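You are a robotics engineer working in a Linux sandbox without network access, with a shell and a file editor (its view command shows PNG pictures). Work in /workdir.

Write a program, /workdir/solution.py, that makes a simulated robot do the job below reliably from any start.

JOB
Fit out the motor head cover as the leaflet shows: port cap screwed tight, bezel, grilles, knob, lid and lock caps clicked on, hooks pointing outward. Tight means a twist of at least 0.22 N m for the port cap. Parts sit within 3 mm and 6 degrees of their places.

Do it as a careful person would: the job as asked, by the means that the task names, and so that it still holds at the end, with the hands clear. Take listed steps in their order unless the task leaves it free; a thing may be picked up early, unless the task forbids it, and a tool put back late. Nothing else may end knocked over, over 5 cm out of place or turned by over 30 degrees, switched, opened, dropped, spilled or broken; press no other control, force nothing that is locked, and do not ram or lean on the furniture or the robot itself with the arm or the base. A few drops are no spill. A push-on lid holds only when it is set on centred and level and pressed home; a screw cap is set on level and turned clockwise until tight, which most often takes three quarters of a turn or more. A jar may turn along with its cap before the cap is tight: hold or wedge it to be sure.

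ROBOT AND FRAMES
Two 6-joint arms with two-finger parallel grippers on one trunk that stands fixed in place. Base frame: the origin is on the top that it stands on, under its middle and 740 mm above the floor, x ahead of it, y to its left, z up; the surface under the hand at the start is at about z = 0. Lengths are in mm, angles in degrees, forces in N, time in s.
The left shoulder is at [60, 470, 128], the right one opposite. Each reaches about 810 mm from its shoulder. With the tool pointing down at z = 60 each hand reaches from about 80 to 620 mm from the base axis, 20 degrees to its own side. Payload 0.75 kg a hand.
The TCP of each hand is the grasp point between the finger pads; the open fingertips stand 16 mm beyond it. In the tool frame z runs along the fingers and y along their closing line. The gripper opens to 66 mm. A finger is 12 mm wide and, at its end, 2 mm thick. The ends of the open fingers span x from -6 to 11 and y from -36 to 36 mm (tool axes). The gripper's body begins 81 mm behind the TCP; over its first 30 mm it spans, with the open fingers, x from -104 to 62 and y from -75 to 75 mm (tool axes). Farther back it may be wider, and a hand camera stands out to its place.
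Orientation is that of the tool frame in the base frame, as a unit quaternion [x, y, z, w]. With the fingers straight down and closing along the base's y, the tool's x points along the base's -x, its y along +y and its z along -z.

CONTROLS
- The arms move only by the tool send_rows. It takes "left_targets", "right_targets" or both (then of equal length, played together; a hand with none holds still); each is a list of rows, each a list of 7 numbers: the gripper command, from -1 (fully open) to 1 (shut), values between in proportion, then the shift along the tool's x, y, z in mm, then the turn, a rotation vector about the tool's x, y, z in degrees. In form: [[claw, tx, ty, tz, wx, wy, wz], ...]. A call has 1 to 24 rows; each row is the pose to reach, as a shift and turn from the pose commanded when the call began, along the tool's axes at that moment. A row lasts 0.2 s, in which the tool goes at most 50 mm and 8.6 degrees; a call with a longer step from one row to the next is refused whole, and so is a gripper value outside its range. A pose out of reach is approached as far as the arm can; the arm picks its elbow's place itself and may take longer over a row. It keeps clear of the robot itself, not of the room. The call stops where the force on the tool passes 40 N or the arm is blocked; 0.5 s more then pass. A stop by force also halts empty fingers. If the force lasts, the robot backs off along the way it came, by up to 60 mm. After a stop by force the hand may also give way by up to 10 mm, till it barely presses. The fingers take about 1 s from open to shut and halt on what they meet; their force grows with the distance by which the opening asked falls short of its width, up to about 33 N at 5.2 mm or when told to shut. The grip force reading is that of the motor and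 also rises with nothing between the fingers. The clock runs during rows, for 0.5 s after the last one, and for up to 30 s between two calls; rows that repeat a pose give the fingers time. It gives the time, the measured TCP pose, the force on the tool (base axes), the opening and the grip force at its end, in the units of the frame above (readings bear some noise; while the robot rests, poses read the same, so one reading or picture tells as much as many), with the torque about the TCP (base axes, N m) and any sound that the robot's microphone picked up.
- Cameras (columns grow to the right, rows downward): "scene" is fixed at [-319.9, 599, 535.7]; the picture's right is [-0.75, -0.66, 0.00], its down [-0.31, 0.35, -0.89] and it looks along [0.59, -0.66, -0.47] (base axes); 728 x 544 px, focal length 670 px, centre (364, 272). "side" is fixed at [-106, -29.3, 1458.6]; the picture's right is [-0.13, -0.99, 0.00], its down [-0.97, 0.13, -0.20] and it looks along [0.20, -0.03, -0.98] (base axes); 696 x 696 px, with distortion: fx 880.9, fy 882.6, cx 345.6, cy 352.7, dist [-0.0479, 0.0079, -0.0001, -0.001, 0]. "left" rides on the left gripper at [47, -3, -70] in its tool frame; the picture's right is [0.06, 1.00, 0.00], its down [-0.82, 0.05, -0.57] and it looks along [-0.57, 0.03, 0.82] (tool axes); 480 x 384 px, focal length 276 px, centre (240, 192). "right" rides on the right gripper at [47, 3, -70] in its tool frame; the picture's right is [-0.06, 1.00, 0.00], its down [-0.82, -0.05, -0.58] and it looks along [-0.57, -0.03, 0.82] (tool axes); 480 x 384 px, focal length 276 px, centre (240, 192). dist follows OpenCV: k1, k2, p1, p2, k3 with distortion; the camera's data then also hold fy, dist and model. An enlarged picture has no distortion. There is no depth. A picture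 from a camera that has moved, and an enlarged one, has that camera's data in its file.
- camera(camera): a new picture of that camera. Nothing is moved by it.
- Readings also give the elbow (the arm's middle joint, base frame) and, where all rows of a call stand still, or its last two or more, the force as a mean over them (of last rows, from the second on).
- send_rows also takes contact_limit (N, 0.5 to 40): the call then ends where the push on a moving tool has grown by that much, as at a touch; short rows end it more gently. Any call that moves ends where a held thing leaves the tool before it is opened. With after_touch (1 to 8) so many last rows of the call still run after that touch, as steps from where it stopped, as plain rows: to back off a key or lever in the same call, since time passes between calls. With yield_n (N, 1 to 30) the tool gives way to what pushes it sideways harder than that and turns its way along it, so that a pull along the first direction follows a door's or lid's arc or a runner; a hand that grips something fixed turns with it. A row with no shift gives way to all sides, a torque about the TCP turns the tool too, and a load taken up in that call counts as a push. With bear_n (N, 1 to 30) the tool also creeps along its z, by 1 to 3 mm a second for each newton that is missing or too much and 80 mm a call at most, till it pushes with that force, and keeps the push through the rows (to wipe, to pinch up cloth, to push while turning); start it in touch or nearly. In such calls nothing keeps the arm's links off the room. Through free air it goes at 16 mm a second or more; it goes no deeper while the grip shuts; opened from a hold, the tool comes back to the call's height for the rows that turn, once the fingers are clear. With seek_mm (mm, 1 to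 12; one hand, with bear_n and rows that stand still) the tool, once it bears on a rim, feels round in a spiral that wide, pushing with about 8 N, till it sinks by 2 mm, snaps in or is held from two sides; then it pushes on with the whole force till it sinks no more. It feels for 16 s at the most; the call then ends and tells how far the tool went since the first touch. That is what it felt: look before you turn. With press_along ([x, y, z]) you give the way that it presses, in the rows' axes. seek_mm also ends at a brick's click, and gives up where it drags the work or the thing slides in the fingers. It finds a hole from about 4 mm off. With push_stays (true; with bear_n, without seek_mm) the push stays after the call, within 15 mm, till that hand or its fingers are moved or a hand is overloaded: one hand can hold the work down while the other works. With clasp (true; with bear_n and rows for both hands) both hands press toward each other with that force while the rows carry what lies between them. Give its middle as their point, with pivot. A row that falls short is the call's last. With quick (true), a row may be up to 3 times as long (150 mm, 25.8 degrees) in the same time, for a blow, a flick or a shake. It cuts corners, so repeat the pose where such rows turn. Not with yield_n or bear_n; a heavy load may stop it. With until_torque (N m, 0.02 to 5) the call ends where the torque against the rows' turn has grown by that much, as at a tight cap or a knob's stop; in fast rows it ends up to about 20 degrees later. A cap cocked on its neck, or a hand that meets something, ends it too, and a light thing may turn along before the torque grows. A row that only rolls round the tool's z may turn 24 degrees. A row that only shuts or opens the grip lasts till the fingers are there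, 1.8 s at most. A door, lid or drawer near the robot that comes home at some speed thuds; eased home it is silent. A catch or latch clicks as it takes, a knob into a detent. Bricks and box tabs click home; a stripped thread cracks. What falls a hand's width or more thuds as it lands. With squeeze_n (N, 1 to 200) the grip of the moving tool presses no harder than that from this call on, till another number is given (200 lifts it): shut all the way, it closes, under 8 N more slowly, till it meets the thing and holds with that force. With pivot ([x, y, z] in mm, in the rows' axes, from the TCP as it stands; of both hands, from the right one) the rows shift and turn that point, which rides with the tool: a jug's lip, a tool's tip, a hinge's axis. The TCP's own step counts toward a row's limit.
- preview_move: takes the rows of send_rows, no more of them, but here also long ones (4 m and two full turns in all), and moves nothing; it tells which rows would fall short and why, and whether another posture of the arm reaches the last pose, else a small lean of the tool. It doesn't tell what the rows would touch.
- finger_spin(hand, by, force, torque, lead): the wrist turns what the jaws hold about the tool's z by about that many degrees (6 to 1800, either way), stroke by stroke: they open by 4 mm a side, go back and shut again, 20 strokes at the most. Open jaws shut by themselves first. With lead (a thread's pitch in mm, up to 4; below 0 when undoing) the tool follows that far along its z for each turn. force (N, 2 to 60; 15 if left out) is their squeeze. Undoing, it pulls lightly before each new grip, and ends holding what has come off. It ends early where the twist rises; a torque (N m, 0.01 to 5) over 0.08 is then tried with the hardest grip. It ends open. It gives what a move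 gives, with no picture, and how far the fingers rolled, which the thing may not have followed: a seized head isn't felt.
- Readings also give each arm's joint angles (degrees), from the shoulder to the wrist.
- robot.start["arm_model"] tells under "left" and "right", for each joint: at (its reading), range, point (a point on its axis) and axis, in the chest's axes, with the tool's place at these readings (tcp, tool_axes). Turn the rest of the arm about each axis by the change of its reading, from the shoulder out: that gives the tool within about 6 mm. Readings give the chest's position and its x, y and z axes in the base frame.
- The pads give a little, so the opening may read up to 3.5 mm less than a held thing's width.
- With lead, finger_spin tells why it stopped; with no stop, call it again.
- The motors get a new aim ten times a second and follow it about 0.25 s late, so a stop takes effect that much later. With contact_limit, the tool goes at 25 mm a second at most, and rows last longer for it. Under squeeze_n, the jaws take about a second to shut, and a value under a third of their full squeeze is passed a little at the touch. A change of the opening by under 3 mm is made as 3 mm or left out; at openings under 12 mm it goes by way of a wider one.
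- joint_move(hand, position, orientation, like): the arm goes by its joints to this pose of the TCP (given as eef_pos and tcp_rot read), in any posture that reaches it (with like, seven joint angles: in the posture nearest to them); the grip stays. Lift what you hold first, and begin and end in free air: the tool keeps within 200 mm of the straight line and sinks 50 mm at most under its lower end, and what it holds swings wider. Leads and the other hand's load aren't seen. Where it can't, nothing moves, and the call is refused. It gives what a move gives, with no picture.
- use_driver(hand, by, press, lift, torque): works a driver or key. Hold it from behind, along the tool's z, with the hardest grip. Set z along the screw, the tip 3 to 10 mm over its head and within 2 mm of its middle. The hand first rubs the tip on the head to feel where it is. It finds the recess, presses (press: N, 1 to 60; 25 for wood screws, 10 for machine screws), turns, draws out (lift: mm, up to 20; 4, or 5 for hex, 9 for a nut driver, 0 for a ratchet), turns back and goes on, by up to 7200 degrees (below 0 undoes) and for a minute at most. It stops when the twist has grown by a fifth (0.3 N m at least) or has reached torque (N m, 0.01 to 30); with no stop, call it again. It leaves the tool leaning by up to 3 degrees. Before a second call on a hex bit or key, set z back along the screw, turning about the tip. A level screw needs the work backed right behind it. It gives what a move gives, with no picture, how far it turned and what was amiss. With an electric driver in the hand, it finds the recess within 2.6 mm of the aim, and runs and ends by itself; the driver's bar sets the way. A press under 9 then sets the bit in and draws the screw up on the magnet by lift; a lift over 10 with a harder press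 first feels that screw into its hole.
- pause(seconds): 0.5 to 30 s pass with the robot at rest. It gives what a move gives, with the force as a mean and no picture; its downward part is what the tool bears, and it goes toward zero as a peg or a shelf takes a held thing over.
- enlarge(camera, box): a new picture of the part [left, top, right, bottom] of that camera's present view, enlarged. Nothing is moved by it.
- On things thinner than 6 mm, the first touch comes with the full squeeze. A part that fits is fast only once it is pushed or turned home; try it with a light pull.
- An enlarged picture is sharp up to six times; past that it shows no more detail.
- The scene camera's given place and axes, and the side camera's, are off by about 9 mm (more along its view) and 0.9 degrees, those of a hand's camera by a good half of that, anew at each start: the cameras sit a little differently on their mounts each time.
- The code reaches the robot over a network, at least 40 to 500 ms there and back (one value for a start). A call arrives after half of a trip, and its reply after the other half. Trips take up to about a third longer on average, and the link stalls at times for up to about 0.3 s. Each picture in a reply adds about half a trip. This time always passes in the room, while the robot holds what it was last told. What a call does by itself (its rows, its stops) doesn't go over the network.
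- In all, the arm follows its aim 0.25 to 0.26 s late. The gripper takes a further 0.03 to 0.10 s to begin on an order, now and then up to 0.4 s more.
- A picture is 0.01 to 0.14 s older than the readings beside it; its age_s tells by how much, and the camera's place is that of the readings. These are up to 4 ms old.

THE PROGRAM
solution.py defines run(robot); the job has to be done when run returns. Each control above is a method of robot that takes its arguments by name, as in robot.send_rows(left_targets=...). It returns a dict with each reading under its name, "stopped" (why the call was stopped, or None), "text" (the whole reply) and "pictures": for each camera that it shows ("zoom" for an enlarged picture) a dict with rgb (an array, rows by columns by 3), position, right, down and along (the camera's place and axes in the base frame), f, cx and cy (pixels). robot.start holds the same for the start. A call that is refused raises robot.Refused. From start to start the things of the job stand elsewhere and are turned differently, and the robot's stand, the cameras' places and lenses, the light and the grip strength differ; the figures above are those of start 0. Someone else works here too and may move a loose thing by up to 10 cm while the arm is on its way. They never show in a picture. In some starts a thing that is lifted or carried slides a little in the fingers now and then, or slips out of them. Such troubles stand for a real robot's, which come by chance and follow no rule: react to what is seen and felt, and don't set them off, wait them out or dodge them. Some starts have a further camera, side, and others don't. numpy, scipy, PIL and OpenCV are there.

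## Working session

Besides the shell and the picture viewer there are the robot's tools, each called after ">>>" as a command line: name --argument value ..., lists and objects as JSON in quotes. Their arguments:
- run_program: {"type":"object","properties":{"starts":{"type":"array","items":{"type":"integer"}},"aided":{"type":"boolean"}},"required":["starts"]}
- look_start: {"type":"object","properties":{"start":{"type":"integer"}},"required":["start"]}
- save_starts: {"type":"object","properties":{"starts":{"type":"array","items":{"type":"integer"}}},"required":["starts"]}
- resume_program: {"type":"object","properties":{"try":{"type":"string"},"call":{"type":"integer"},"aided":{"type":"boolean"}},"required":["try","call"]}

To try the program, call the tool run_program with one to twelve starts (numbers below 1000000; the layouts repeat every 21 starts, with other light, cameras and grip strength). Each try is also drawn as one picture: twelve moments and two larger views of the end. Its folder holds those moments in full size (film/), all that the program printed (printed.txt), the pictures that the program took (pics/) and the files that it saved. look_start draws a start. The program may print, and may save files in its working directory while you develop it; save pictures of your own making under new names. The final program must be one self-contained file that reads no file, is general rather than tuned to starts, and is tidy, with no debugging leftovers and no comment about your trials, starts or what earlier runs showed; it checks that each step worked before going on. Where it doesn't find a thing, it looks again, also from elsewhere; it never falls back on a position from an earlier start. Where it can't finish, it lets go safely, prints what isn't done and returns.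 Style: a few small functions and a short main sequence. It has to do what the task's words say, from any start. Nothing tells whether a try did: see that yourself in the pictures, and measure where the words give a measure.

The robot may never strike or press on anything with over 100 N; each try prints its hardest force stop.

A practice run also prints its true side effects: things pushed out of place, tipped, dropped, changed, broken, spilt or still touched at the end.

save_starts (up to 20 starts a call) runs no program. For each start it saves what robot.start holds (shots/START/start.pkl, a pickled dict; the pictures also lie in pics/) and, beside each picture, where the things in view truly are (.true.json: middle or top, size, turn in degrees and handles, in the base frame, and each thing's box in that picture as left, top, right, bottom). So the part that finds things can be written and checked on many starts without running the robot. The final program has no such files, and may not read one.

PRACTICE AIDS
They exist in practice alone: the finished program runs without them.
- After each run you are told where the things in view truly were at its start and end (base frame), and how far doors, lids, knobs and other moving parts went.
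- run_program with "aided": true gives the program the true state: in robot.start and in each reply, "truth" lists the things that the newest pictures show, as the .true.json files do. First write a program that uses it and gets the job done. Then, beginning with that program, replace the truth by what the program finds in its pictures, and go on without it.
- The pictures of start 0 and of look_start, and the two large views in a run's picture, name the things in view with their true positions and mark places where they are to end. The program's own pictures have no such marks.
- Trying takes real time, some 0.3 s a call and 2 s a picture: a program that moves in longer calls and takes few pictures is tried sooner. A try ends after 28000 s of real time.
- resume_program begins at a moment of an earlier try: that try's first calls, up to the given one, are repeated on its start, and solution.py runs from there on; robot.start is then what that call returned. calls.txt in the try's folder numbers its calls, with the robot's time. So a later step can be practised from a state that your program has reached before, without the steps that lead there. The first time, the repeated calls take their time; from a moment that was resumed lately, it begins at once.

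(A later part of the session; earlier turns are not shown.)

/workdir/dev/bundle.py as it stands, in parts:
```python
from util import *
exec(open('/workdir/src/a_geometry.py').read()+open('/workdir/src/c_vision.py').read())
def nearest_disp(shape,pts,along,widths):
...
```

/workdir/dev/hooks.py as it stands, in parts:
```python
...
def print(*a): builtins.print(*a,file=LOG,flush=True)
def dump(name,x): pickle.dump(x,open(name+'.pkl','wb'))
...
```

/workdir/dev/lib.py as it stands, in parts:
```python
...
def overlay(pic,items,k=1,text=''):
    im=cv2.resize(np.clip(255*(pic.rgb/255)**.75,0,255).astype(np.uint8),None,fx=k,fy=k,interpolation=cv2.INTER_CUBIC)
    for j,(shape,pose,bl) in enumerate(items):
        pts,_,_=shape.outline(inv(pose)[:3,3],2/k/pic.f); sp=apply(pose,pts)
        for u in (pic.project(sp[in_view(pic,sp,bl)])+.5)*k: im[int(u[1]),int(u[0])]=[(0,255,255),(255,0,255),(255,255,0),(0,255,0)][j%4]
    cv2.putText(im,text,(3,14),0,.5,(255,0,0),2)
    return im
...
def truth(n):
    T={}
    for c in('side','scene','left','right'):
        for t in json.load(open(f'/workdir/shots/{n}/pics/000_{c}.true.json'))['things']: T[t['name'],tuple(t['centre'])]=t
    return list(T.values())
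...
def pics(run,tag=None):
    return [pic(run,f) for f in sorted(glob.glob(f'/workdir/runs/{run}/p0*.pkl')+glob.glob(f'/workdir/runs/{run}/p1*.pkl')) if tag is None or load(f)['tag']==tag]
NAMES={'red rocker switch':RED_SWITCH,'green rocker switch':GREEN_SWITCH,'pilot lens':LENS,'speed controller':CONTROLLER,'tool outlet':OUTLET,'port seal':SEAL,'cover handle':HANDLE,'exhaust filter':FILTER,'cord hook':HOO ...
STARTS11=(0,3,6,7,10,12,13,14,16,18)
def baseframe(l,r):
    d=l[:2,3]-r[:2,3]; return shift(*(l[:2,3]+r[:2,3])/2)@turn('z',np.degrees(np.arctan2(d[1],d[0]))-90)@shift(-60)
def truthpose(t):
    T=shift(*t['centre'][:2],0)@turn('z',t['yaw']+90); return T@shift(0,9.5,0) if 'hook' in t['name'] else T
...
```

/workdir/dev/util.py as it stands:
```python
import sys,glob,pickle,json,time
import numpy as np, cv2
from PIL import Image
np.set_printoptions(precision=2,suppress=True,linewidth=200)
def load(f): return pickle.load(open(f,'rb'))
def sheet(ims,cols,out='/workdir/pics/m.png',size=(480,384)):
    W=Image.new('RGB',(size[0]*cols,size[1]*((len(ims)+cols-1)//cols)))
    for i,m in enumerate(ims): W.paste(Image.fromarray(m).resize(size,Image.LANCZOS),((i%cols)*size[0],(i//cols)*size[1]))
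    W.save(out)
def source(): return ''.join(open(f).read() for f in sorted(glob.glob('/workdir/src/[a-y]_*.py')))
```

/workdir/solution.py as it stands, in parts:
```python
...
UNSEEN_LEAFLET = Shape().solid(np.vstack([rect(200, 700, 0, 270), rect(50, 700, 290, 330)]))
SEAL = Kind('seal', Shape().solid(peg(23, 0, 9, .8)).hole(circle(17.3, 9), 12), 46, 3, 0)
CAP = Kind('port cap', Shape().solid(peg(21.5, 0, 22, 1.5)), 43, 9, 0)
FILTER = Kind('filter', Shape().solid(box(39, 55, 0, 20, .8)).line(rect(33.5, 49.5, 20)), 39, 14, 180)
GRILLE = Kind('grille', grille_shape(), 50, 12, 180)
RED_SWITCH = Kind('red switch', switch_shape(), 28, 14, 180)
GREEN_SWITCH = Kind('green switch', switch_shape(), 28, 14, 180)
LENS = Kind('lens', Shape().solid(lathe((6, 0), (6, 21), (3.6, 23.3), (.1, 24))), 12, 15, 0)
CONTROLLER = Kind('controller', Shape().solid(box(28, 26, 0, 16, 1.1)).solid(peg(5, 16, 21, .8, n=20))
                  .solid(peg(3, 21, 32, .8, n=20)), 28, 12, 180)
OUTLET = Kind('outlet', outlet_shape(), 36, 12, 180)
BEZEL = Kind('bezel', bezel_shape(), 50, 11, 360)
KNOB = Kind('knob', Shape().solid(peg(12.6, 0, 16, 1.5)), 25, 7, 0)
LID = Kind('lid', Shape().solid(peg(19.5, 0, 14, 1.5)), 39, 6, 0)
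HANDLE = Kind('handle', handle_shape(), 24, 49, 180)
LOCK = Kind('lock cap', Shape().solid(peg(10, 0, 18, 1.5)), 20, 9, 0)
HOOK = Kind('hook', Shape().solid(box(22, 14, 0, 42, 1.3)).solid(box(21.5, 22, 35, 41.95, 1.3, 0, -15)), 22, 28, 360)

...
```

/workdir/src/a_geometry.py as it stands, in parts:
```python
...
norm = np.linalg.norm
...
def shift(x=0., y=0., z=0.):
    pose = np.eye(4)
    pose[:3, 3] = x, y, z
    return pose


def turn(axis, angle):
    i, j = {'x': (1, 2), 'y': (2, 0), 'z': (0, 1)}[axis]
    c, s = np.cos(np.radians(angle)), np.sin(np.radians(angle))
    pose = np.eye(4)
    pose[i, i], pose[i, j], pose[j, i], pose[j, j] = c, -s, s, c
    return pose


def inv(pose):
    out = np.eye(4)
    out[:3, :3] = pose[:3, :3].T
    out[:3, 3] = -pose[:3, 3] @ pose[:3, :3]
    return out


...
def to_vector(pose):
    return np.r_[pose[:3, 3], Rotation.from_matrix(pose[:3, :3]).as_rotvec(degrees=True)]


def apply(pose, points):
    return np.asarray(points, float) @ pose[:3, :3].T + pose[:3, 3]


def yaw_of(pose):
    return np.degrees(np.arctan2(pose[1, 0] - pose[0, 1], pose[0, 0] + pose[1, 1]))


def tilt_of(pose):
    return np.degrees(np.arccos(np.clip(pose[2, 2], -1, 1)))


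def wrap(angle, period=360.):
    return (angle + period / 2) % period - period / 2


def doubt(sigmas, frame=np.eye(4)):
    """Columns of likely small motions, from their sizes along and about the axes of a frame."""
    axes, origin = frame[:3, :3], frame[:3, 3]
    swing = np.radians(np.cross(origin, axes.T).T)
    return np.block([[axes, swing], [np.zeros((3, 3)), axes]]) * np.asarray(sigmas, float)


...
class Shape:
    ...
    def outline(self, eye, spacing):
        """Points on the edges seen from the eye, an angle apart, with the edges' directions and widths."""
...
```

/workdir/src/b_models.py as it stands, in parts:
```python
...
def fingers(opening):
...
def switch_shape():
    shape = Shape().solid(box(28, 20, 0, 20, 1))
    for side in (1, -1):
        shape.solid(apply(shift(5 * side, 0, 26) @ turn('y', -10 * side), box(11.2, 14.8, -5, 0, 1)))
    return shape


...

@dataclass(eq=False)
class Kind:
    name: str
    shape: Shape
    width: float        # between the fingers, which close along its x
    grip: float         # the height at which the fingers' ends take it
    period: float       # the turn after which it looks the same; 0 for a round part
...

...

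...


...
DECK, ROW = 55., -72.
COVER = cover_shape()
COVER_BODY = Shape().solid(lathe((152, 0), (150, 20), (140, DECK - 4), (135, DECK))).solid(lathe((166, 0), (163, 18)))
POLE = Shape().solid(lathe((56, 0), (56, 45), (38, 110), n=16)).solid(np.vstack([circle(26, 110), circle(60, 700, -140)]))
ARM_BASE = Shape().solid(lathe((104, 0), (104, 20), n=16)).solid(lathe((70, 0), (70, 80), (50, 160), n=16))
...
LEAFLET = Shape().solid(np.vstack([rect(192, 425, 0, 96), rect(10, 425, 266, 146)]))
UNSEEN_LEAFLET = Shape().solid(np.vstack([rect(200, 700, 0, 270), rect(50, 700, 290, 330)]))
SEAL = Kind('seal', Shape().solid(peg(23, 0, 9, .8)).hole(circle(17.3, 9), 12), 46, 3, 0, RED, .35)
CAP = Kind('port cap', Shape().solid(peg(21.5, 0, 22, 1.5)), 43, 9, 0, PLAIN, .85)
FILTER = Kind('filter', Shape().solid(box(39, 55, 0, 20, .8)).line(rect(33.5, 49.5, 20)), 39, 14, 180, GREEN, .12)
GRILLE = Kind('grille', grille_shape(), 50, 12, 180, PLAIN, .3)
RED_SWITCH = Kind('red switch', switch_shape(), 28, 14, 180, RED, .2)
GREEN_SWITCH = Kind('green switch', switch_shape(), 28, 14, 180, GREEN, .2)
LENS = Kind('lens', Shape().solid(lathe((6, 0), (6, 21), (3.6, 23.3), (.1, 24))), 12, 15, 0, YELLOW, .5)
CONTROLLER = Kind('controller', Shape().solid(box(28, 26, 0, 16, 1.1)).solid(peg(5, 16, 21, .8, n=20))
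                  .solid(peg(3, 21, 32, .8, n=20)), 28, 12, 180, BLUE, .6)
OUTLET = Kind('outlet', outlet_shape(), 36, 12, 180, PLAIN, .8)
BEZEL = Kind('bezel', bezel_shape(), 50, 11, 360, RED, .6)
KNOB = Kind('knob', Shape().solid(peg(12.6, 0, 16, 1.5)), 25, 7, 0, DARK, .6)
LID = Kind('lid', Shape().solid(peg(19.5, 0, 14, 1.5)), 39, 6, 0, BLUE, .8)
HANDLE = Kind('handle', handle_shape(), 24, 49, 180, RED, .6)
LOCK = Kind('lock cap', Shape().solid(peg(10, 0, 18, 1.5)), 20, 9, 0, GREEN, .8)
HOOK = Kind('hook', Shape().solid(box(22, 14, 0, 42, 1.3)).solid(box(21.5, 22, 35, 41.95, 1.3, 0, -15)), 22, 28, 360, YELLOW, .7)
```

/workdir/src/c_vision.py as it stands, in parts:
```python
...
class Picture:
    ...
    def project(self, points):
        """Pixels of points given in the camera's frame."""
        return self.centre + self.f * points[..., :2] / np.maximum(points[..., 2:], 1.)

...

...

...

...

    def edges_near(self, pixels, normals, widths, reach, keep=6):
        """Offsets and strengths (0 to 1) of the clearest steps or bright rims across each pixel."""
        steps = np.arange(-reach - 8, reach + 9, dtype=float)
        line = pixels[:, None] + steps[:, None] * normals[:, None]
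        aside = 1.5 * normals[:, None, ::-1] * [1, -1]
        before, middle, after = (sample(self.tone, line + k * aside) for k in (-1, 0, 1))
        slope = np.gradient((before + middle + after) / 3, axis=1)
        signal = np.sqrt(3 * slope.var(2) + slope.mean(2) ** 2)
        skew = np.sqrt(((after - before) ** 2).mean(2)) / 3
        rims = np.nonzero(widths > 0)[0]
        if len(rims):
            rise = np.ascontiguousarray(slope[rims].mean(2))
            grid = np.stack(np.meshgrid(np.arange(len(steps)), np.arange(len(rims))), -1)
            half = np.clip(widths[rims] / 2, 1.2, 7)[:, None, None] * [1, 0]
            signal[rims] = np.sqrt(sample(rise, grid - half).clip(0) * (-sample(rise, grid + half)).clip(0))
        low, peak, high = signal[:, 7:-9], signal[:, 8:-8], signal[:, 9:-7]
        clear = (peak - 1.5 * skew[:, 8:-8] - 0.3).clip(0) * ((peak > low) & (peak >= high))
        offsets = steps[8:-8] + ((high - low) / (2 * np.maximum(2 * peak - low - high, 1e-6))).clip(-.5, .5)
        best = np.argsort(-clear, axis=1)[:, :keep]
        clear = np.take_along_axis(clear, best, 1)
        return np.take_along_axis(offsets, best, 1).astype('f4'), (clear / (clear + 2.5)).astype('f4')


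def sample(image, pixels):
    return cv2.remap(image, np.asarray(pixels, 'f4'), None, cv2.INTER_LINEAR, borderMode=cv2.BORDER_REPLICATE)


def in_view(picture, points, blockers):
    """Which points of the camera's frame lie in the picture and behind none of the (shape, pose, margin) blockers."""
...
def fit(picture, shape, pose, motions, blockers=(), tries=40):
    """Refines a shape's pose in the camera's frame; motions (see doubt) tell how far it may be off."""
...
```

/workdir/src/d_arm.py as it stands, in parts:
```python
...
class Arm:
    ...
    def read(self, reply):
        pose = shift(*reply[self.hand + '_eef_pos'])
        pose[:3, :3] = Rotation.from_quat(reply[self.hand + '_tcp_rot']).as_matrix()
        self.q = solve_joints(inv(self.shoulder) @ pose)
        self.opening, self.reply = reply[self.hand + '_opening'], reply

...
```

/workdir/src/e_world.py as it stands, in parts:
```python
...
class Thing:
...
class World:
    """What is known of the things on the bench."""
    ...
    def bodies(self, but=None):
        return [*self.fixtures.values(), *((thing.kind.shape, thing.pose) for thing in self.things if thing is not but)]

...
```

```bash
cd /workdir && python3 - <<'EOF'
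s=open('src/b_models.py').read()
a=s.index("@dataclass(eq=False)\nclass Kind")
b=s.index("DECK, ROW = ")
s=s[:a]+'''@dataclass(eq=False)
class Kind:
    name: str
    shape: Shape
    width: float        # between the fingers, which close along its x
    grip: float         # the height at which the fingers' ends take it
    period: float       # the turn after which it looks the same; 0 for a round part
    paint: int          # its telling colour
    share: float        # how much of it is seen in that colour, at the least

    @functools.cached_property
    def height(self):
        return self.shape.corners[:, 2].max()

    @functools.cached_property
    def radius(self):
        return norm(self.shape.corners[:, :2], axis=1).max()


PLAIN, DARK, RED, YELLOW, GREEN, BLUE = range(6)
'''+s[b:]
for old,new in (("46, 3, 0)","46, 3, 0, RED, .35)"),("43, 9, 0)","43, 9, 0, PLAIN, .85)"),("39, 14, 180)","39, 14, 180, GREEN, .12)"),("50, 12, 180)","50, 12, 180, PLAIN, .3)"),
 ("'red switch', switch_shape(), 28, 14, 180)","'red switch', switch_shape(), 28, 14, 180, RED, .2)"),("'green switch', switch_shape(), 28, 14, 180)","'green switch', switch_shape(), 28, 14, 180, GREEN, .2)"),
 ("12, 15, 0)","12, 15, 0, YELLOW, .5)"),("28, 12, 180)","28, 12, 180, BLUE, .6)"),("36, 12, 180)","36, 12, 180, PLAIN, .8)"),("50, 11, 360)","50, 11, 360, RED, .6)"),("25, 7, 0)","25, 7, 0, DARK, .6)"),
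 ("39, 6, 0)","39, 6, 0, BLUE, .8)"),("24, 49, 180)","24, 49, 180, RED, .6)"),("20, 9, 0)","20, 9, 0, GREEN, .8)"),("22, 28, 360)","22, 28, 360, YELLOW, .7)")):
    assert s.count(old)==1,old
    s=s.replace(old,new)
open('src/b_models.py','w').write(s)
s=open('src/c_vision.py').read()
s=s.replace('''    def edges_near(self''','''    def silhouette(self, shape, pose, margin=0):
        mask = np.zeros(self.size[::-1], 'u1')
        for corners in shape.hulls:
            points = apply(pose, corners)
            if (points[:, 2] > 15).sum() > 2:
                pixels = self.project(points).clip(-2e3, 2e3).round().astype('i4')
                cv2.fillConvexPoly(mask, cv2.convexHull(pixels), 1)
        return cv2.dilate(mask, np.ones((2 * margin + 1,) * 2)) > 0

    @functools.cached_property
    def paint(self):
        """The colour of each pixel, from PLAIN to BLUE."""
        hue, purity, value = cv2.split(cv2.cvtColor((self.rgb / self.white).astype('f4'), cv2.COLOR_RGB2HSV))
        colour = np.array([RED, YELLOW, GREEN, BLUE, RED])[np.digitize(hue, (24, 90, 175, 280))]
        return np.where((purity > .3) & (purity * value > .12), colour, np.where(value < .55, DARK, PLAIN))

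    @functools.cached_property
    def grain(self):
        """The edges as vectors at twice their normal's angle, 0 to 1 long."""
        down, across = np.gradient(self.tone, axis=(0, 1))
        doubled = ((across + 1j * down) ** 2).mean(2)
        doubled /= np.abs(doubled) + 4
        return np.dstack([doubled.real, doubled.imag]).astype('f4')

    def edges_near(self''')
open('src/c_vision.py','w').write(s)
EOF
cat > src/g_find.py <<'EOF'


# ---------------------------------------------------------------- finding the things

def find_leaflet(pictures):
    """The pose of the leaflet's stand, from the dark drawings of the cover on it."""
    drawings = [(163, 42), (82, 42), (-19, 52), (-142, 47), (163, 219), (-79, 219), (-160, 219)]
    drawings += [(u, 131) for u in (163, 82, 0, -81, -161)]
    dark = [(u + du, v + dv) for u, v in drawings for du, dv in ((-26, 0), (26, 0), (0, -22), (0, 22))]
    light = [(u + du, v - 30) for u, v in drawings for du in (-33, 33)] + [(u, v) for u in (-208, 208) for v in (42, 131)]
    marks = apply(turn('y', 28), [(0, u, v) for u, v in dark + light])
    signs = np.r_[-np.ones(len(dark)), np.ones(len(light))]
    best, steps = np.array([250., 0., 0.]), np.array([10., 10., 3.])
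    for counts in (10, 22, 10), (3, 3, 3):
        guesses = best + steps * (np.indices(2 * np.array(counts) + 1).reshape(3, -1).T - counts)
        points = np.array([apply(shift(x, y) @ turn('z', yaw), marks) for x, y, yaw in guesses])
        votes = 0
        for picture in pictures:
            shade = np.tanh(((picture.rgb / picture.white).min(2) - .65) / .1) * ~picture.silhouette(*picture.fingers[:2], 2)
            shade = np.pad(cv2.GaussianBlur(shade, (0, 0), 2)[1:-1, 1:-1], 1).astype('f4')
            votes = votes + sample(shade, picture.project(apply(inv(picture.pose), points))) @ signs
        best, steps = guesses[np.argmax(votes)], steps / 3
    return shift(*best[:2]) @ turn('z', best[2])


def blockers_in(picture, world, but=None):
    back = inv(picture.pose)
    return [picture.fingers] + [(shape, back @ pose, 0.) for shape, pose in world.bodies(but)]


def on_level(picture, pixels, height):
    """Where the rays through pixels meet a level plane."""
    rays = np.c_[(pixels - picture.centre) / picture.f, np.ones(len(pixels))] @ picture.pose[:3, :3].T
    return picture.pose[:3, 3] + rays * ((height - picture.pose[2, 3]) / np.minimum(rays[:, 2:], -1e-3))


def patches(picture, world, but=None):
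    """The pixels of each patch that stands out from the bench and belongs to nothing known."""
    known = np.any([picture.silhouette(shape, pose, 4) for shape, pose, _ in blockers_in(picture, world, but)], 0)
    busy = ((norm(picture.grain, axis=2) > .5) | (picture.paint != PLAIN)) & ~known
    busy = cv2.morphologyEx(busy.astype('u1'), cv2.MORPH_CLOSE, np.ones((5, 5)))
    for contour in cv2.findContours(busy, cv2.RETR_EXTERNAL, cv2.CHAIN_APPROX_SIMPLE)[0]:
        mask = cv2.fillConvexPoly(np.zeros_like(busy), cv2.convexHull(contour), 1) & ~known
        pixels = np.argwhere(mask)[:, ::-1]
        if len(pixels) > 80:
            yield pixels


def likeness(picture, kind, pose, blockers):
    """How well the colours agree with a part at this pose in the camera's frame, from 0 to 1."""
    mask = picture.silhouette(kind.shape, pose) & ~picture.silhouette(*picture.fingers[:2])
    return min(1., (picture.paint[mask] == kind.paint).sum() / (kind.share * mask.sum() + 1))


def slide(picture, kind, pixels):
    """Rough poses of a standing part whose middle is at one of the pixels, the likeliest first."""
    middle = [0, 0, kind.height / 2]
    spot = on_level(picture, pixels.mean(0)[None], middle[2])[0]
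    size = kind.radius * picture.f / apply(inv(picture.pose), spot)[2]
    blur = max(1., size / 14)
    grain = cv2.GaussianBlur(picture.grain, (0, 0), blur) * max(1, blur / 1.5)
    pixels = pixels[(pixels % round(1.4 * blur) == 0).all(1)]
    guesses = []
    for yaw in np.arange(0, kind.period or 1, 15 if kind.radius < 50 else 7.5):
        pose = inv(picture.pose) @ shift(*spot[:2]) @ turn('z', yaw)
        points, along, _ = kind.shape.outline(inv(pose)[:3, 3], size / 6 / picture.f)
        across = np.cross(apply(pose, points), along @ pose[:3, :3].T)
        angles = 2 * np.arctan2(across[:, 1], across[:, 0])
        template = picture.project(apply(pose, points)) - picture.project(apply(pose, middle))
        scores = (sample(grain, pixels[:, None] + template) * np.c_[np.cos(angles), np.sin(angles)]).mean(1).sum(1)
        guesses.append((scores.max(), *on_level(picture, pixels[[scores.argmax()]], middle[2])[0, :2], yaw))
    return sorted(guesses, reverse=True)
EOF
cat >> dev/lib.py <<'EOF'
def scene(R):
    P=pics(R); M=load(f'/workdir/runs/{R}/models.pkl'); w=World()
    for h in('left','right'):
        p=[p for p in P if p.hand==h][2]; lum=p.rgb.mean(2); white=np.median(p.rgb[(lum>=np.percentile(lum,50))&(lum<=np.percentile(lum,85))],0)
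        for p in P:
            if p.hand==h: p.white=white
        b=M[h]['base']; st=shift(*b[:2,3])@turn('z',yaw_of(b)); w.fixtures[h]=ARM_BASE,st; w.fixtures['pole']=POLE,st@shift(-60,470 if h=='right' else -470)
    return P,M,w,baseframe(M['left']['base'],M['right']['base'])
EOF
cat > dev/t7.py <<'EOF'
from lib import *
ims=[]
for s in STARTS11:
    P,M,w,B=scene(f'011_start{s}'); t=time.time()
    L=[p for p in P if p.tag=='leaf']; S=[p for p in P if p.tag=='survey']
    T=find_leaflet(L); T2=find_leaflet([S[0],S[8],S[9],S[17]]); print(s,to_vector(T)[[0,1,5]],to_vector(T2)[[0,1,5]],time.time()-t)
    for p in L: ims.append(overlay(p,[(LEAFLET,inv(p.pose)@T,[p.fingers])]))
sheet(ims,5,size=(384,307))
EOF
cd dev && python3 t7.py
```

```text
0 [223.33 -73.33   5.  ] [220.   -73.33   4.  ] 1.3797783851623535
3 [210.  20. -10.] [206.67  13.33  -9.  ] 1.1490988731384277
6 [206.67 -53.33   5.  ] [203.33 -56.67   5.  ] 1.174833059310913
7 [206.67 -83.33  -5.  ] [206.67 -80.    -8.  ] 1.1936898231506348
10 [213.33 -36.67  -4.  ] [213.33 -36.67  -5.  ] 1.2018911838531494
12 [210.    73.33   6.  ] [210.  70.   6.] 1.1727263927459717
13 [206.67  -3.33   5.  ] [203.33  -3.33   3.  ] 1.2030630111694336
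14 [233.33  -6.67   4.  ] [233.33  -3.33   3.  ] 1.2133634090423584
16 [196.67  66.67  -6.  ] [193.33  66.67  -7.  ] 1.2242558002471924
18 [216.67  13.33  -6.  ] [216.67  13.33  -6.  ] 1.1496520042419434
```

View /workdir/pics/m.png

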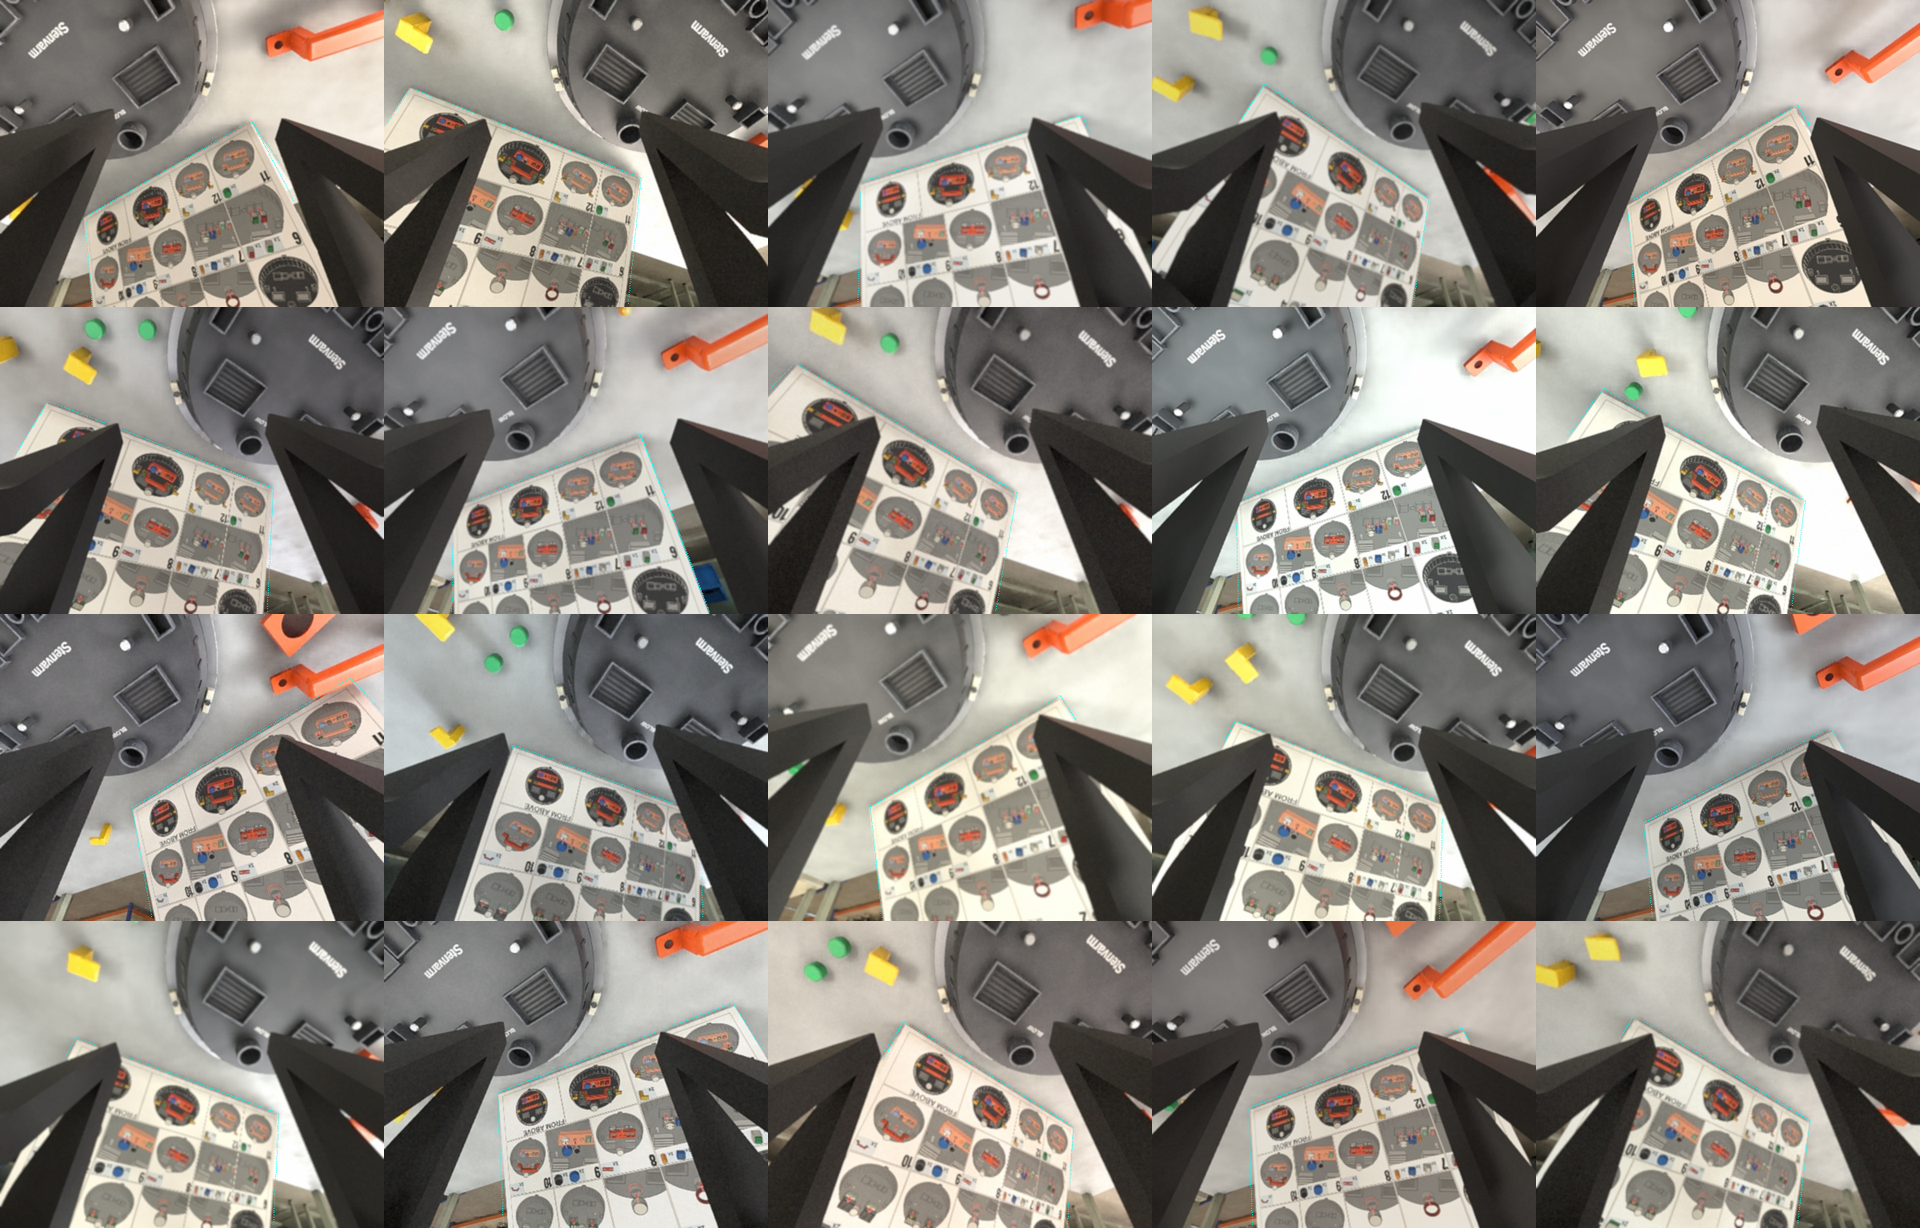

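```bash
cd /workdir && cat >> src/g_find.py <<'EOF'


def measure(picture, world, thing, slack=4., turned=3.):
    """Fits a thing near where it is thought to be; the fit's pose is in the world and its score includes the colours."""
    blockers, level = blockers_in(picture, world, thing), inv(thing.pose) @ shift(*thing.pose[:3, 3])
    found = fit(picture, thing.kind.shape, inv(picture.pose) @ thing.pose,
                doubt([slack, slack, .7, .2, .2, turned * (thing.kind.period > 0)], level), blockers)
    found.score *= likeness(picture, thing.kind, found.pose, blockers)
    found.pose = picture.pose @ found.pose
    return found


def seen_share(picture, world, thing):
    return in_view(picture, apply(inv(picture.pose) @ thing.pose, thing.kind.shape.corners),
                   blockers_in(picture, world, thing)).mean()


def candidates(picture, world, kinds):
    """Each reading of the picture's unknown patches as one of the kinds, with its score."""
    for patch in patches(picture, world):
        spots = on_level(picture, patch, 15)
        near = norm(spots - picture.pose[:3, 3], axis=1) < 460
        if near.sum() < 80:
            continue
        pixels, scale = patch[near], picture.f / apply(inv(picture.pose), spots[near].mean(0))[2]
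        for kind in kinds:
            least = .4 * kind.width * kind.radius * scale ** 2
            if len(pixels) < 2 * least or (picture.paint[pixels[:, 1], pixels[:, 0]] == kind.paint).sum() < kind.share * least:
                continue
            guesses = slide(picture, kind, pixels)
            for rough, x, y, yaw in guesses[:1 + 2 * (kind.period == 360)]:
                thing = Thing(kind, shift(x, y) @ turn('z', yaw))
                if rough * likeness(picture, kind, inv(picture.pose) @ thing.pose, ()) > .1:
                    found = measure(picture, world, thing, 2, 5)
                    yield found.score, Thing(kind, found.pose), rough
EOF
cat >> src/b_models.py <<'EOF'
KINDS = (SEAL, CAP, FILTER, GRILLE, RED_SWITCH, GREEN_SWITCH, LENS, CONTROLLER, OUTLET, BEZEL, KNOB, LID, HANDLE, LOCK, HOOK)
EOF
cat > dev/t8.py <<'EOF'
from lib import *
out=[]
for s in map(int,sys.argv[1:]):
    P,M,w,B=scene(f'011_start{s}'); t=time.time()
    w.fixtures['leaflet']=LEAFLET,find_leaflet([p for p in P if p.tag=='leaf'])
    TR=[(NAMES[t['name']],B@truthpose(t)) for t in truth(s)]
    for p in P:
        if p.tag not in('survey','leaf'): continue
        for sc,th,rough in candidates(p,w,KINDS):
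            d,k,T=min(((norm(T[:2,3]-th.pose[:2,3]),k,T) for k,T in TR),key=lambda x:x[0])
            out.append(dict(s=s,n=p.n,kind=th.kind.name,score=sc,rough=rough,pose=th.pose,near=k.name,d=d,dyaw=wrap(yaw_of(th.pose)-yaw_of(T),k.period or 1e-3),seen=seen_share(p,w,th)))
    print(s,len(out),time.time()-t)
pickle.dump(out,open(f'/tmp/c{sys.argv[1]}.pkl','wb'))
EOF
cd dev && (OMP_NUM_THREADS=1 python3 t8.py 0 3 6 7 10 & OMP_NUM_THREADS=1 python3 t8.py 12 13 14 16 18; wait)
cat > t9.py <<'EOF'
from lib import *
C=load('/tmp/c0.pkl')+load('/tmp/c12.pkl')
for k in KINDS:
    c=[x for x in C if x['kind']==k.name and x['seen']>.9]; tr=[x for x in c if x['near']==k.name and x['d']<14]; fa=[x for x in c if not(x['near']==k.name and x['d']<14)]
    f=lambda L,key,q:np.percentile([x[key] for x in L],q) if L else None
    print('%-12s'%k.name,len(tr),f(tr,'rough',[5,50]),f(tr,'score',[5,50]),'| false',len(fa),f(fa,'rough',[50,100]),f(fa,'score',[50,90,100]),[(x['s'],x['n'],x['near'],int(x['d'])) for x in sorted(fa,key=lambda x:-x['score'])[:2]],'badyaw',sum(abs(x['dyaw'])>8 for x in tr))
EOF
python3 t9.py
```

```text
12 411 33.41649150848389Traceback (most recent call last):
  File "/workdir/dev/t8.py", line 9, in <module>
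    for sc,th,rough in candidates(p,w,KINDS):
                       ~~~~~~~~~~^^^^^^^^^^^
  File "<string>", line 936, in candidates
  File "<string>", line 904, in slide
  File "<string>", line 374, in sample
cv2.error: OpenCV(4.12.0) /io/opencv/modules/imgproc/src/imgwarp.cpp:1713: error: (-215:Assertion failed) dst.cols < SHRT_MAX && dst.rows < SHRT_MAX && src.cols < SHRT_MAX && src.rows < SHRT_MAX in function 'remap'

Traceback (most recent call last):
  File "/workdir/dev/t8.py", line 9, in <module>
    for sc,th,rough in candidates(p,w,KINDS):
                       ~~~~~~~~~~^^^^^^^^^^^
  File "<string>", line 936, in candidates
  File "<string>", line 904, in slide
  File "<string>", line 374, in sample
cv2.error: OpenCV(4.12.0) /io/opencv/modules/imgproc/src/imgwarp.cpp:1713: error: (-215:Assertion failed) dst.cols < SHRT_MAX && dst.rows < SHRT_MAX && src.cols < SHRT_MAX && src.rows < SHRT_MAX in function 'remap'

Traceback (most recent call last):
  File "/workdir/dev/t9.py", line 2, in <module>
    C=load('/tmp/c0.pkl')+load('/tmp/c12.pkl')
      ~~~~^^^^^^^^^^^^^^^
  File "/workdir/dev/util.py", line 5, in load
    def load(f): return pickle.load(open(f,'rb'))
                                    ~~~~^^^^^^^^
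FileNotFoundError: [Errno 2] No such file or directory: '/tmp/c0.pkl'
```

```bash
cd /workdir/dev && cat > t10.py <<'EOF'
from lib import *
P,M,w,B=scene(f'011_start{sys.argv[1]}'); ims=[]
w.fixtures['leaflet']=LEAFLET,find_leaflet([p for p in P if p.tag=='leaf'])
col=np.array([(0,0,0),(60,0,90),(255,0,0),(255,255,0),(0,255,0),(0,0,255)])
for p in P:
    if p.tag not in('survey','leaf'): continue
    known = np.any([p.silhouette(shape, pose, 4) for shape, pose, _ in blockers_in(p, w)], 0)
    im=p.raw.copy(); m=p.paint>0; im[m]=col[p.paint[m]]; im[(norm(p.grain,axis=2)>.5)&~m]=(0,255,255); im[known]//=3; ims.append(im)
sheet(ims,5,size=(384,307))
EOF
python3 t10.py 13
```

```text
(no output)
```

View /workdir/pics/m.png

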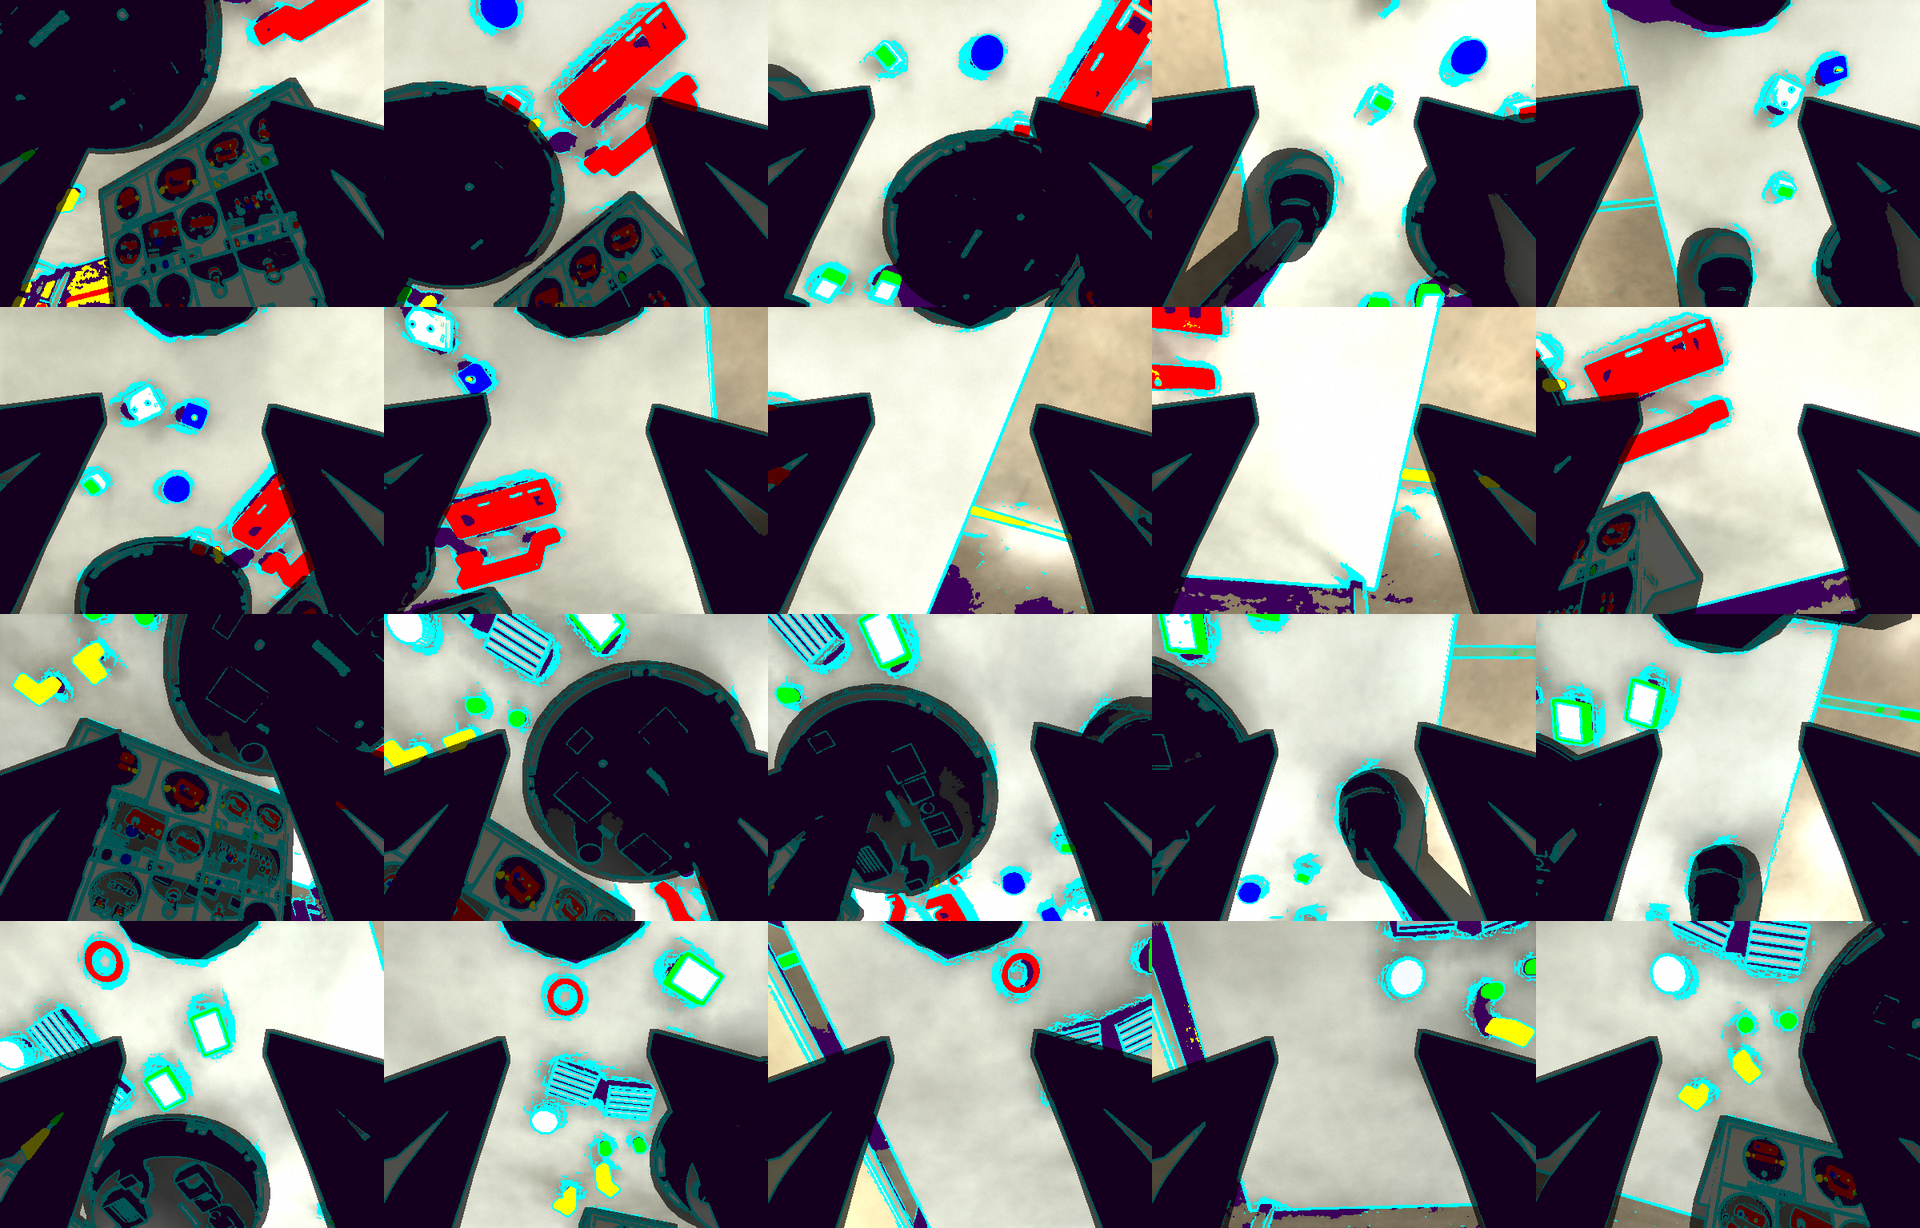

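```bash
cd /workdir && python3 - <<'EOF'
s=open('src/c_vision.py').read()
a=s.index("    def silhouette"); b=s.index("    @functools.cached_property\n    def paint")
s=s[:a]+'''    def silhouette(self, bodies, margin=0):
        """The pixels covered by shapes at poses in the camera's frame."""
        mask = np.zeros(self.size[::-1], 'u1')
        for points in (apply(pose, corners) for shape, pose, *_ in bodies for corners in shape.hulls):
            if (points[:, 2] > 15).sum() > 2:
                cv2.fillConvexPoly(mask, cv2.convexHull(self.project(points).clip(-2e4, 2e4).round().astype('i4')), 1)
        return cv2.dilate(mask, np.ones((2 * margin + 1,) * 2)) > 0

'''+s[b:]
open('src/c_vision.py','w').write(s)
s=open('src/g_find.py').read()
s=s.replace("picture.silhouette(*picture.fingers[:2], 2)","picture.silhouette([picture.fingers], 2)")
s=s[:s.index("def patches")]+'''def patches(picture, paint, blockers):
    """The pixels of each patch of this colour, or of edges for PLAIN, that belongs to nothing known."""
    free = ~picture.silhouette(blockers, 3)
    busy = free & (picture.paint == paint) & ((paint != PLAIN) | (norm(picture.grain, axis=2) > .6))
    busy = cv2.morphologyEx(busy.astype('u1'), cv2.MORPH_CLOSE, np.ones((5, 5)))
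    for contour in cv2.findContours(busy, cv2.RETR_EXTERNAL, cv2.CHAIN_APPROX_SIMPLE)[0]:
        hull = cv2.convexHull(contour)
        if cv2.contourArea(hull) > 40:
            pixels = np.argwhere(cv2.dilate(cv2.fillConvexPoly(0 * busy, hull, 1), np.ones((11, 11))))[:, ::-1]
            tiles = (pixels // 120) @ [1, 9] * (len(pixels) > 12000 and paint in (PLAIN, DARK))
            yield from (pixels[tiles == tile] for tile in np.unique(tiles))


def likeness(picture, kind, pose):
    """How well the colours agree with a part at this pose in the camera's frame, from 0 to 1."""
    mask = picture.silhouette([(kind.shape, pose)]) & ~picture.silhouette([picture.fingers])
    return min(1., (picture.paint[mask] == kind.paint).sum() / (kind.share * mask.sum() + 1))


def slide(picture, kind, pixels):
    """For each turn of a standing part, the score and pose with its middle at the best of the pixels."""
    middle = [0, 0, kind.height / 2]
    spot = on_level(picture, pixels.mean(0)[None], middle[2])[0]
    scale = picture.f / apply(inv(picture.pose), spot)[2]
    painted = (picture.paint[pixels[:, 1], pixels[:, 0]] == kind.paint).sum() / scale ** 2
    if norm(spot - picture.pose[:3, 3]) > 460 or painted < .7 * kind.share * kind.width * kind.radius:
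        return
    blur = max(1., kind.radius * scale / 14)
    grain = cv2.GaussianBlur(picture.grain, (0, 0), blur) * max(1, blur / 1.5)
    pixels = pixels[((pixels - pixels[0]) % round(1.4 * blur) == 0).all(1)]
    for yaw in np.arange(0, kind.period or 1, 15 if kind.radius < 50 else 10):
        pose = inv(picture.pose) @ shift(*spot[:2]) @ turn('z', yaw)
        points, along, _ = kind.shape.outline(inv(pose)[:3, 3], kind.radius * scale / 6 / picture.f)
        across = np.cross(apply(pose, points), along @ pose[:3, :3].T)
        angles = 2 * np.arctan2(across[:, 1], across[:, 0])
        template = picture.project(apply(pose, points)) - picture.project(apply(pose, middle))
        scores = np.tensordot(sample(grain, pixels[:, None] + template), np.c_[np.cos(angles), np.sin(angles)]) / len(angles)
        place = on_level(picture, pixels[[scores.argmax()]], middle[2])[0]
        yield scores.max(), shift(*place[:2]) @ turn('z', yaw)


def measure(picture, world, thing, slack=4., turned=3.):
    """Fits a thing near where it is thought to be; the fit's pose is in the world and its score includes the colours."""
    level = inv(thing.pose) @ shift(*thing.pose[:3, 3])
    found = fit(picture, thing.kind.shape, inv(picture.pose) @ thing.pose,
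                doubt([slack, slack, .7, .2, .2, turned * (thing.kind.period > 0)], level), blockers_in(picture, world, thing))
    found.score *= likeness(picture, thing.kind, found.pose)
    found.pose = picture.pose @ found.pose
    return found


def view_of(picture, world, thing):
    """How good a picture's view of a thing is: the share of it that shows, less for a far one."""
    pose = inv(picture.pose) @ thing.pose
    shown = in_view(picture, apply(pose, thing.kind.shape.corners), blockers_in(picture, world, thing)).mean()
    return shown * min(1., 330 / norm(pose[:3, 3]))


def find(world, kind, pictures):
    """The likeliest part of a kind, besides those known, that the pictures show, and its score."""
    guesses, best = [], (0., None)
    for picture in pictures:
        for pixels in patches(picture, kind.paint, blockers_in(picture, world)):
            for score, pose in sorted(slide(picture, kind, pixels), key=lambda guess: -guess[0])[:3]:
                guesses.append((score * likeness(picture, kind, inv(picture.pose) @ pose), pose, picture))
    tried = []
    for _, pose, picture in sorted(guesses, key=lambda guess: -guess[0]):
        if len(tried) == 6 or any(alike(kind, pose, other, 12, 20) for other in tried):
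            continue
        tried.append(pose)
        thing = Thing(kind, measure(picture, world, Thing(kind, pose), 2, 6).pose)
        views = np.array([view_of(other, world, thing) for other in pictures])
        chosen = [k for k in np.argsort(-views)[:3] if views[k] > .6]
        score = sum(views[k] * measure(pictures[k], world, thing).score for k in chosen) / (views[chosen].sum() + .1)
        if score > best[0]:
            best = score, thing
    return best


def alike(kind, pose, other, distance, angle):
    """Whether two poses of a part are the same within these bounds."""
    gap = inv(pose) @ other
    return norm(gap[:3, 3]) < distance and max(tilt_of(gap), abs(wrap(yaw_of(gap), kind.period or 1e-3))) < angle
'''
open('src/g_find.py','w').write(s)
s=open('src/b_models.py').read()
s=s.replace("(166, 0), (163, 18)","(165, 0), (163, 4)")
open('src/b_models.py','w').write(s)
EOF
cat > dev/t8.py <<'EOF'
from lib import *
ORDER=(BEZEL,HANDLE,SEAL,RED_SWITCH,FILTER,FILTER,LOCK,LOCK,GREEN_SWITCH,HOOK,HOOK,LENS,LID,CONTROLLER,GRILLE,GRILLE,KNOB,CAP,OUTLET)
for s in map(int,sys.argv[1:]):
    P,M,w,B=scene(f'011_start{s}'); t=time.time()
    w.fixtures['leaflet']=LEAFLET,find_leaflet([p for p in P if p.tag=='leaf'])
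    TR=[(NAMES[t['name']],B@truthpose(t)) for t in truth(s)]; S=[p for p in P if p.tag in('survey','leaf')]; out=[]
    for k in ORDER:
        sc,th=find(w,k,S)
        if th is None: out.append(k.name+' NONE'); continue
        d,kk,T=min(((norm(T[:2,3]-th.pose[:2,3]),k,T) for k,T in TR),key=lambda x:x[0])
        ok=kk is k and alike(k,T,th.pose,15,8) or k in(LOCK,GRILLE) and d>25
        out.append('%.2f'%sc+('' if ok else f'({k.name} BAD {kk.name} {d:.0f})')); w.things.append(th)
    print(s,*out,'%.0fs'%(time.time()-t)); pickle.dump([(t.kind.name,t.pose) for t in w.things],open(f'/workdir/runs/011_start{s}/found.pkl','wb'))
EOF
cd dev && (OMP_NUM_THREADS=1 python3 t8.py 0 3 6 7 10 >/tmp/a & OMP_NUM_THREADS=1 python3 t8.py 12 13 14 16 18 >/tmp/b; wait; cat /tmp/a /tmp/b)
```

```text
0 0.61 0.41 0.62 0.38 0.52 0.50 0.56 0.49 0.38 0.47 0.41 0.49 0.52 0.51 0.57 0.53 0.52 0.49 0.31 25s
3 0.57 0.42 0.61 0.34 0.43 0.40 0.46 0.44 0.34 0.37 0.34 0.39 0.49 0.49 0.52 0.52 0.44 0.43 0.35 24s
6 0.67 0.49 0.65 0.38 0.49 0.46 0.52 0.50 0.42 0.42 0.37 0.51 0.58 0.55 0.56 0.44 0.56 0.47 0.22(outlet BAD seal 13) 24s
7 0.64 0.43 0.61 0.36 0.44 0.42 0.48 0.46 0.34 0.39 0.39 0.49 0.50 0.52 0.52 0.50 0.51 0.46 0.33 25s
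10 0.64 0.47 0.63 0.42 0.49 0.45 0.57 0.55 0.39 0.44 0.41 0.53 0.56 0.57 0.61 0.56 0.58 0.41 0.37 24s
12 0.61 0.50 0.62 0.38 0.48 0.46 0.51 0.49 0.39 0.43 0.39 0.46 0.56 0.55 0.57 0.52 0.57 0.43 0.24(outlet BAD filter 15) 24s
13 0.48 0.35 0.64 0.30 0.45 0.43 0.51 0.49 0.26 0.40 0.38 0.43 0.48 0.47 0.56 0.56 0.45 0.41 0.28 24s
14 0.66 0.47 0.56 0.39 0.44 0.40 0.47 0.44 0.41 0.40 0.35 0.52 0.57 0.55 0.50 0.49 0.56 0.41 0.42 23s
16 0.64 0.50 0.58 0.45 0.44 0.43 0.50 0.47 0.40 0.39 0.36 0.57 0.57 0.52 0.53 0.52 0.58 0.42 0.38 25s
18 0.61 0.47 0.60 0.42 0.45 0.41 0.43 0.42 0.38 0.39 0.36 0.40 0.52 0.52 0.54 0.50 0.57 0.43 0.33 24s
```

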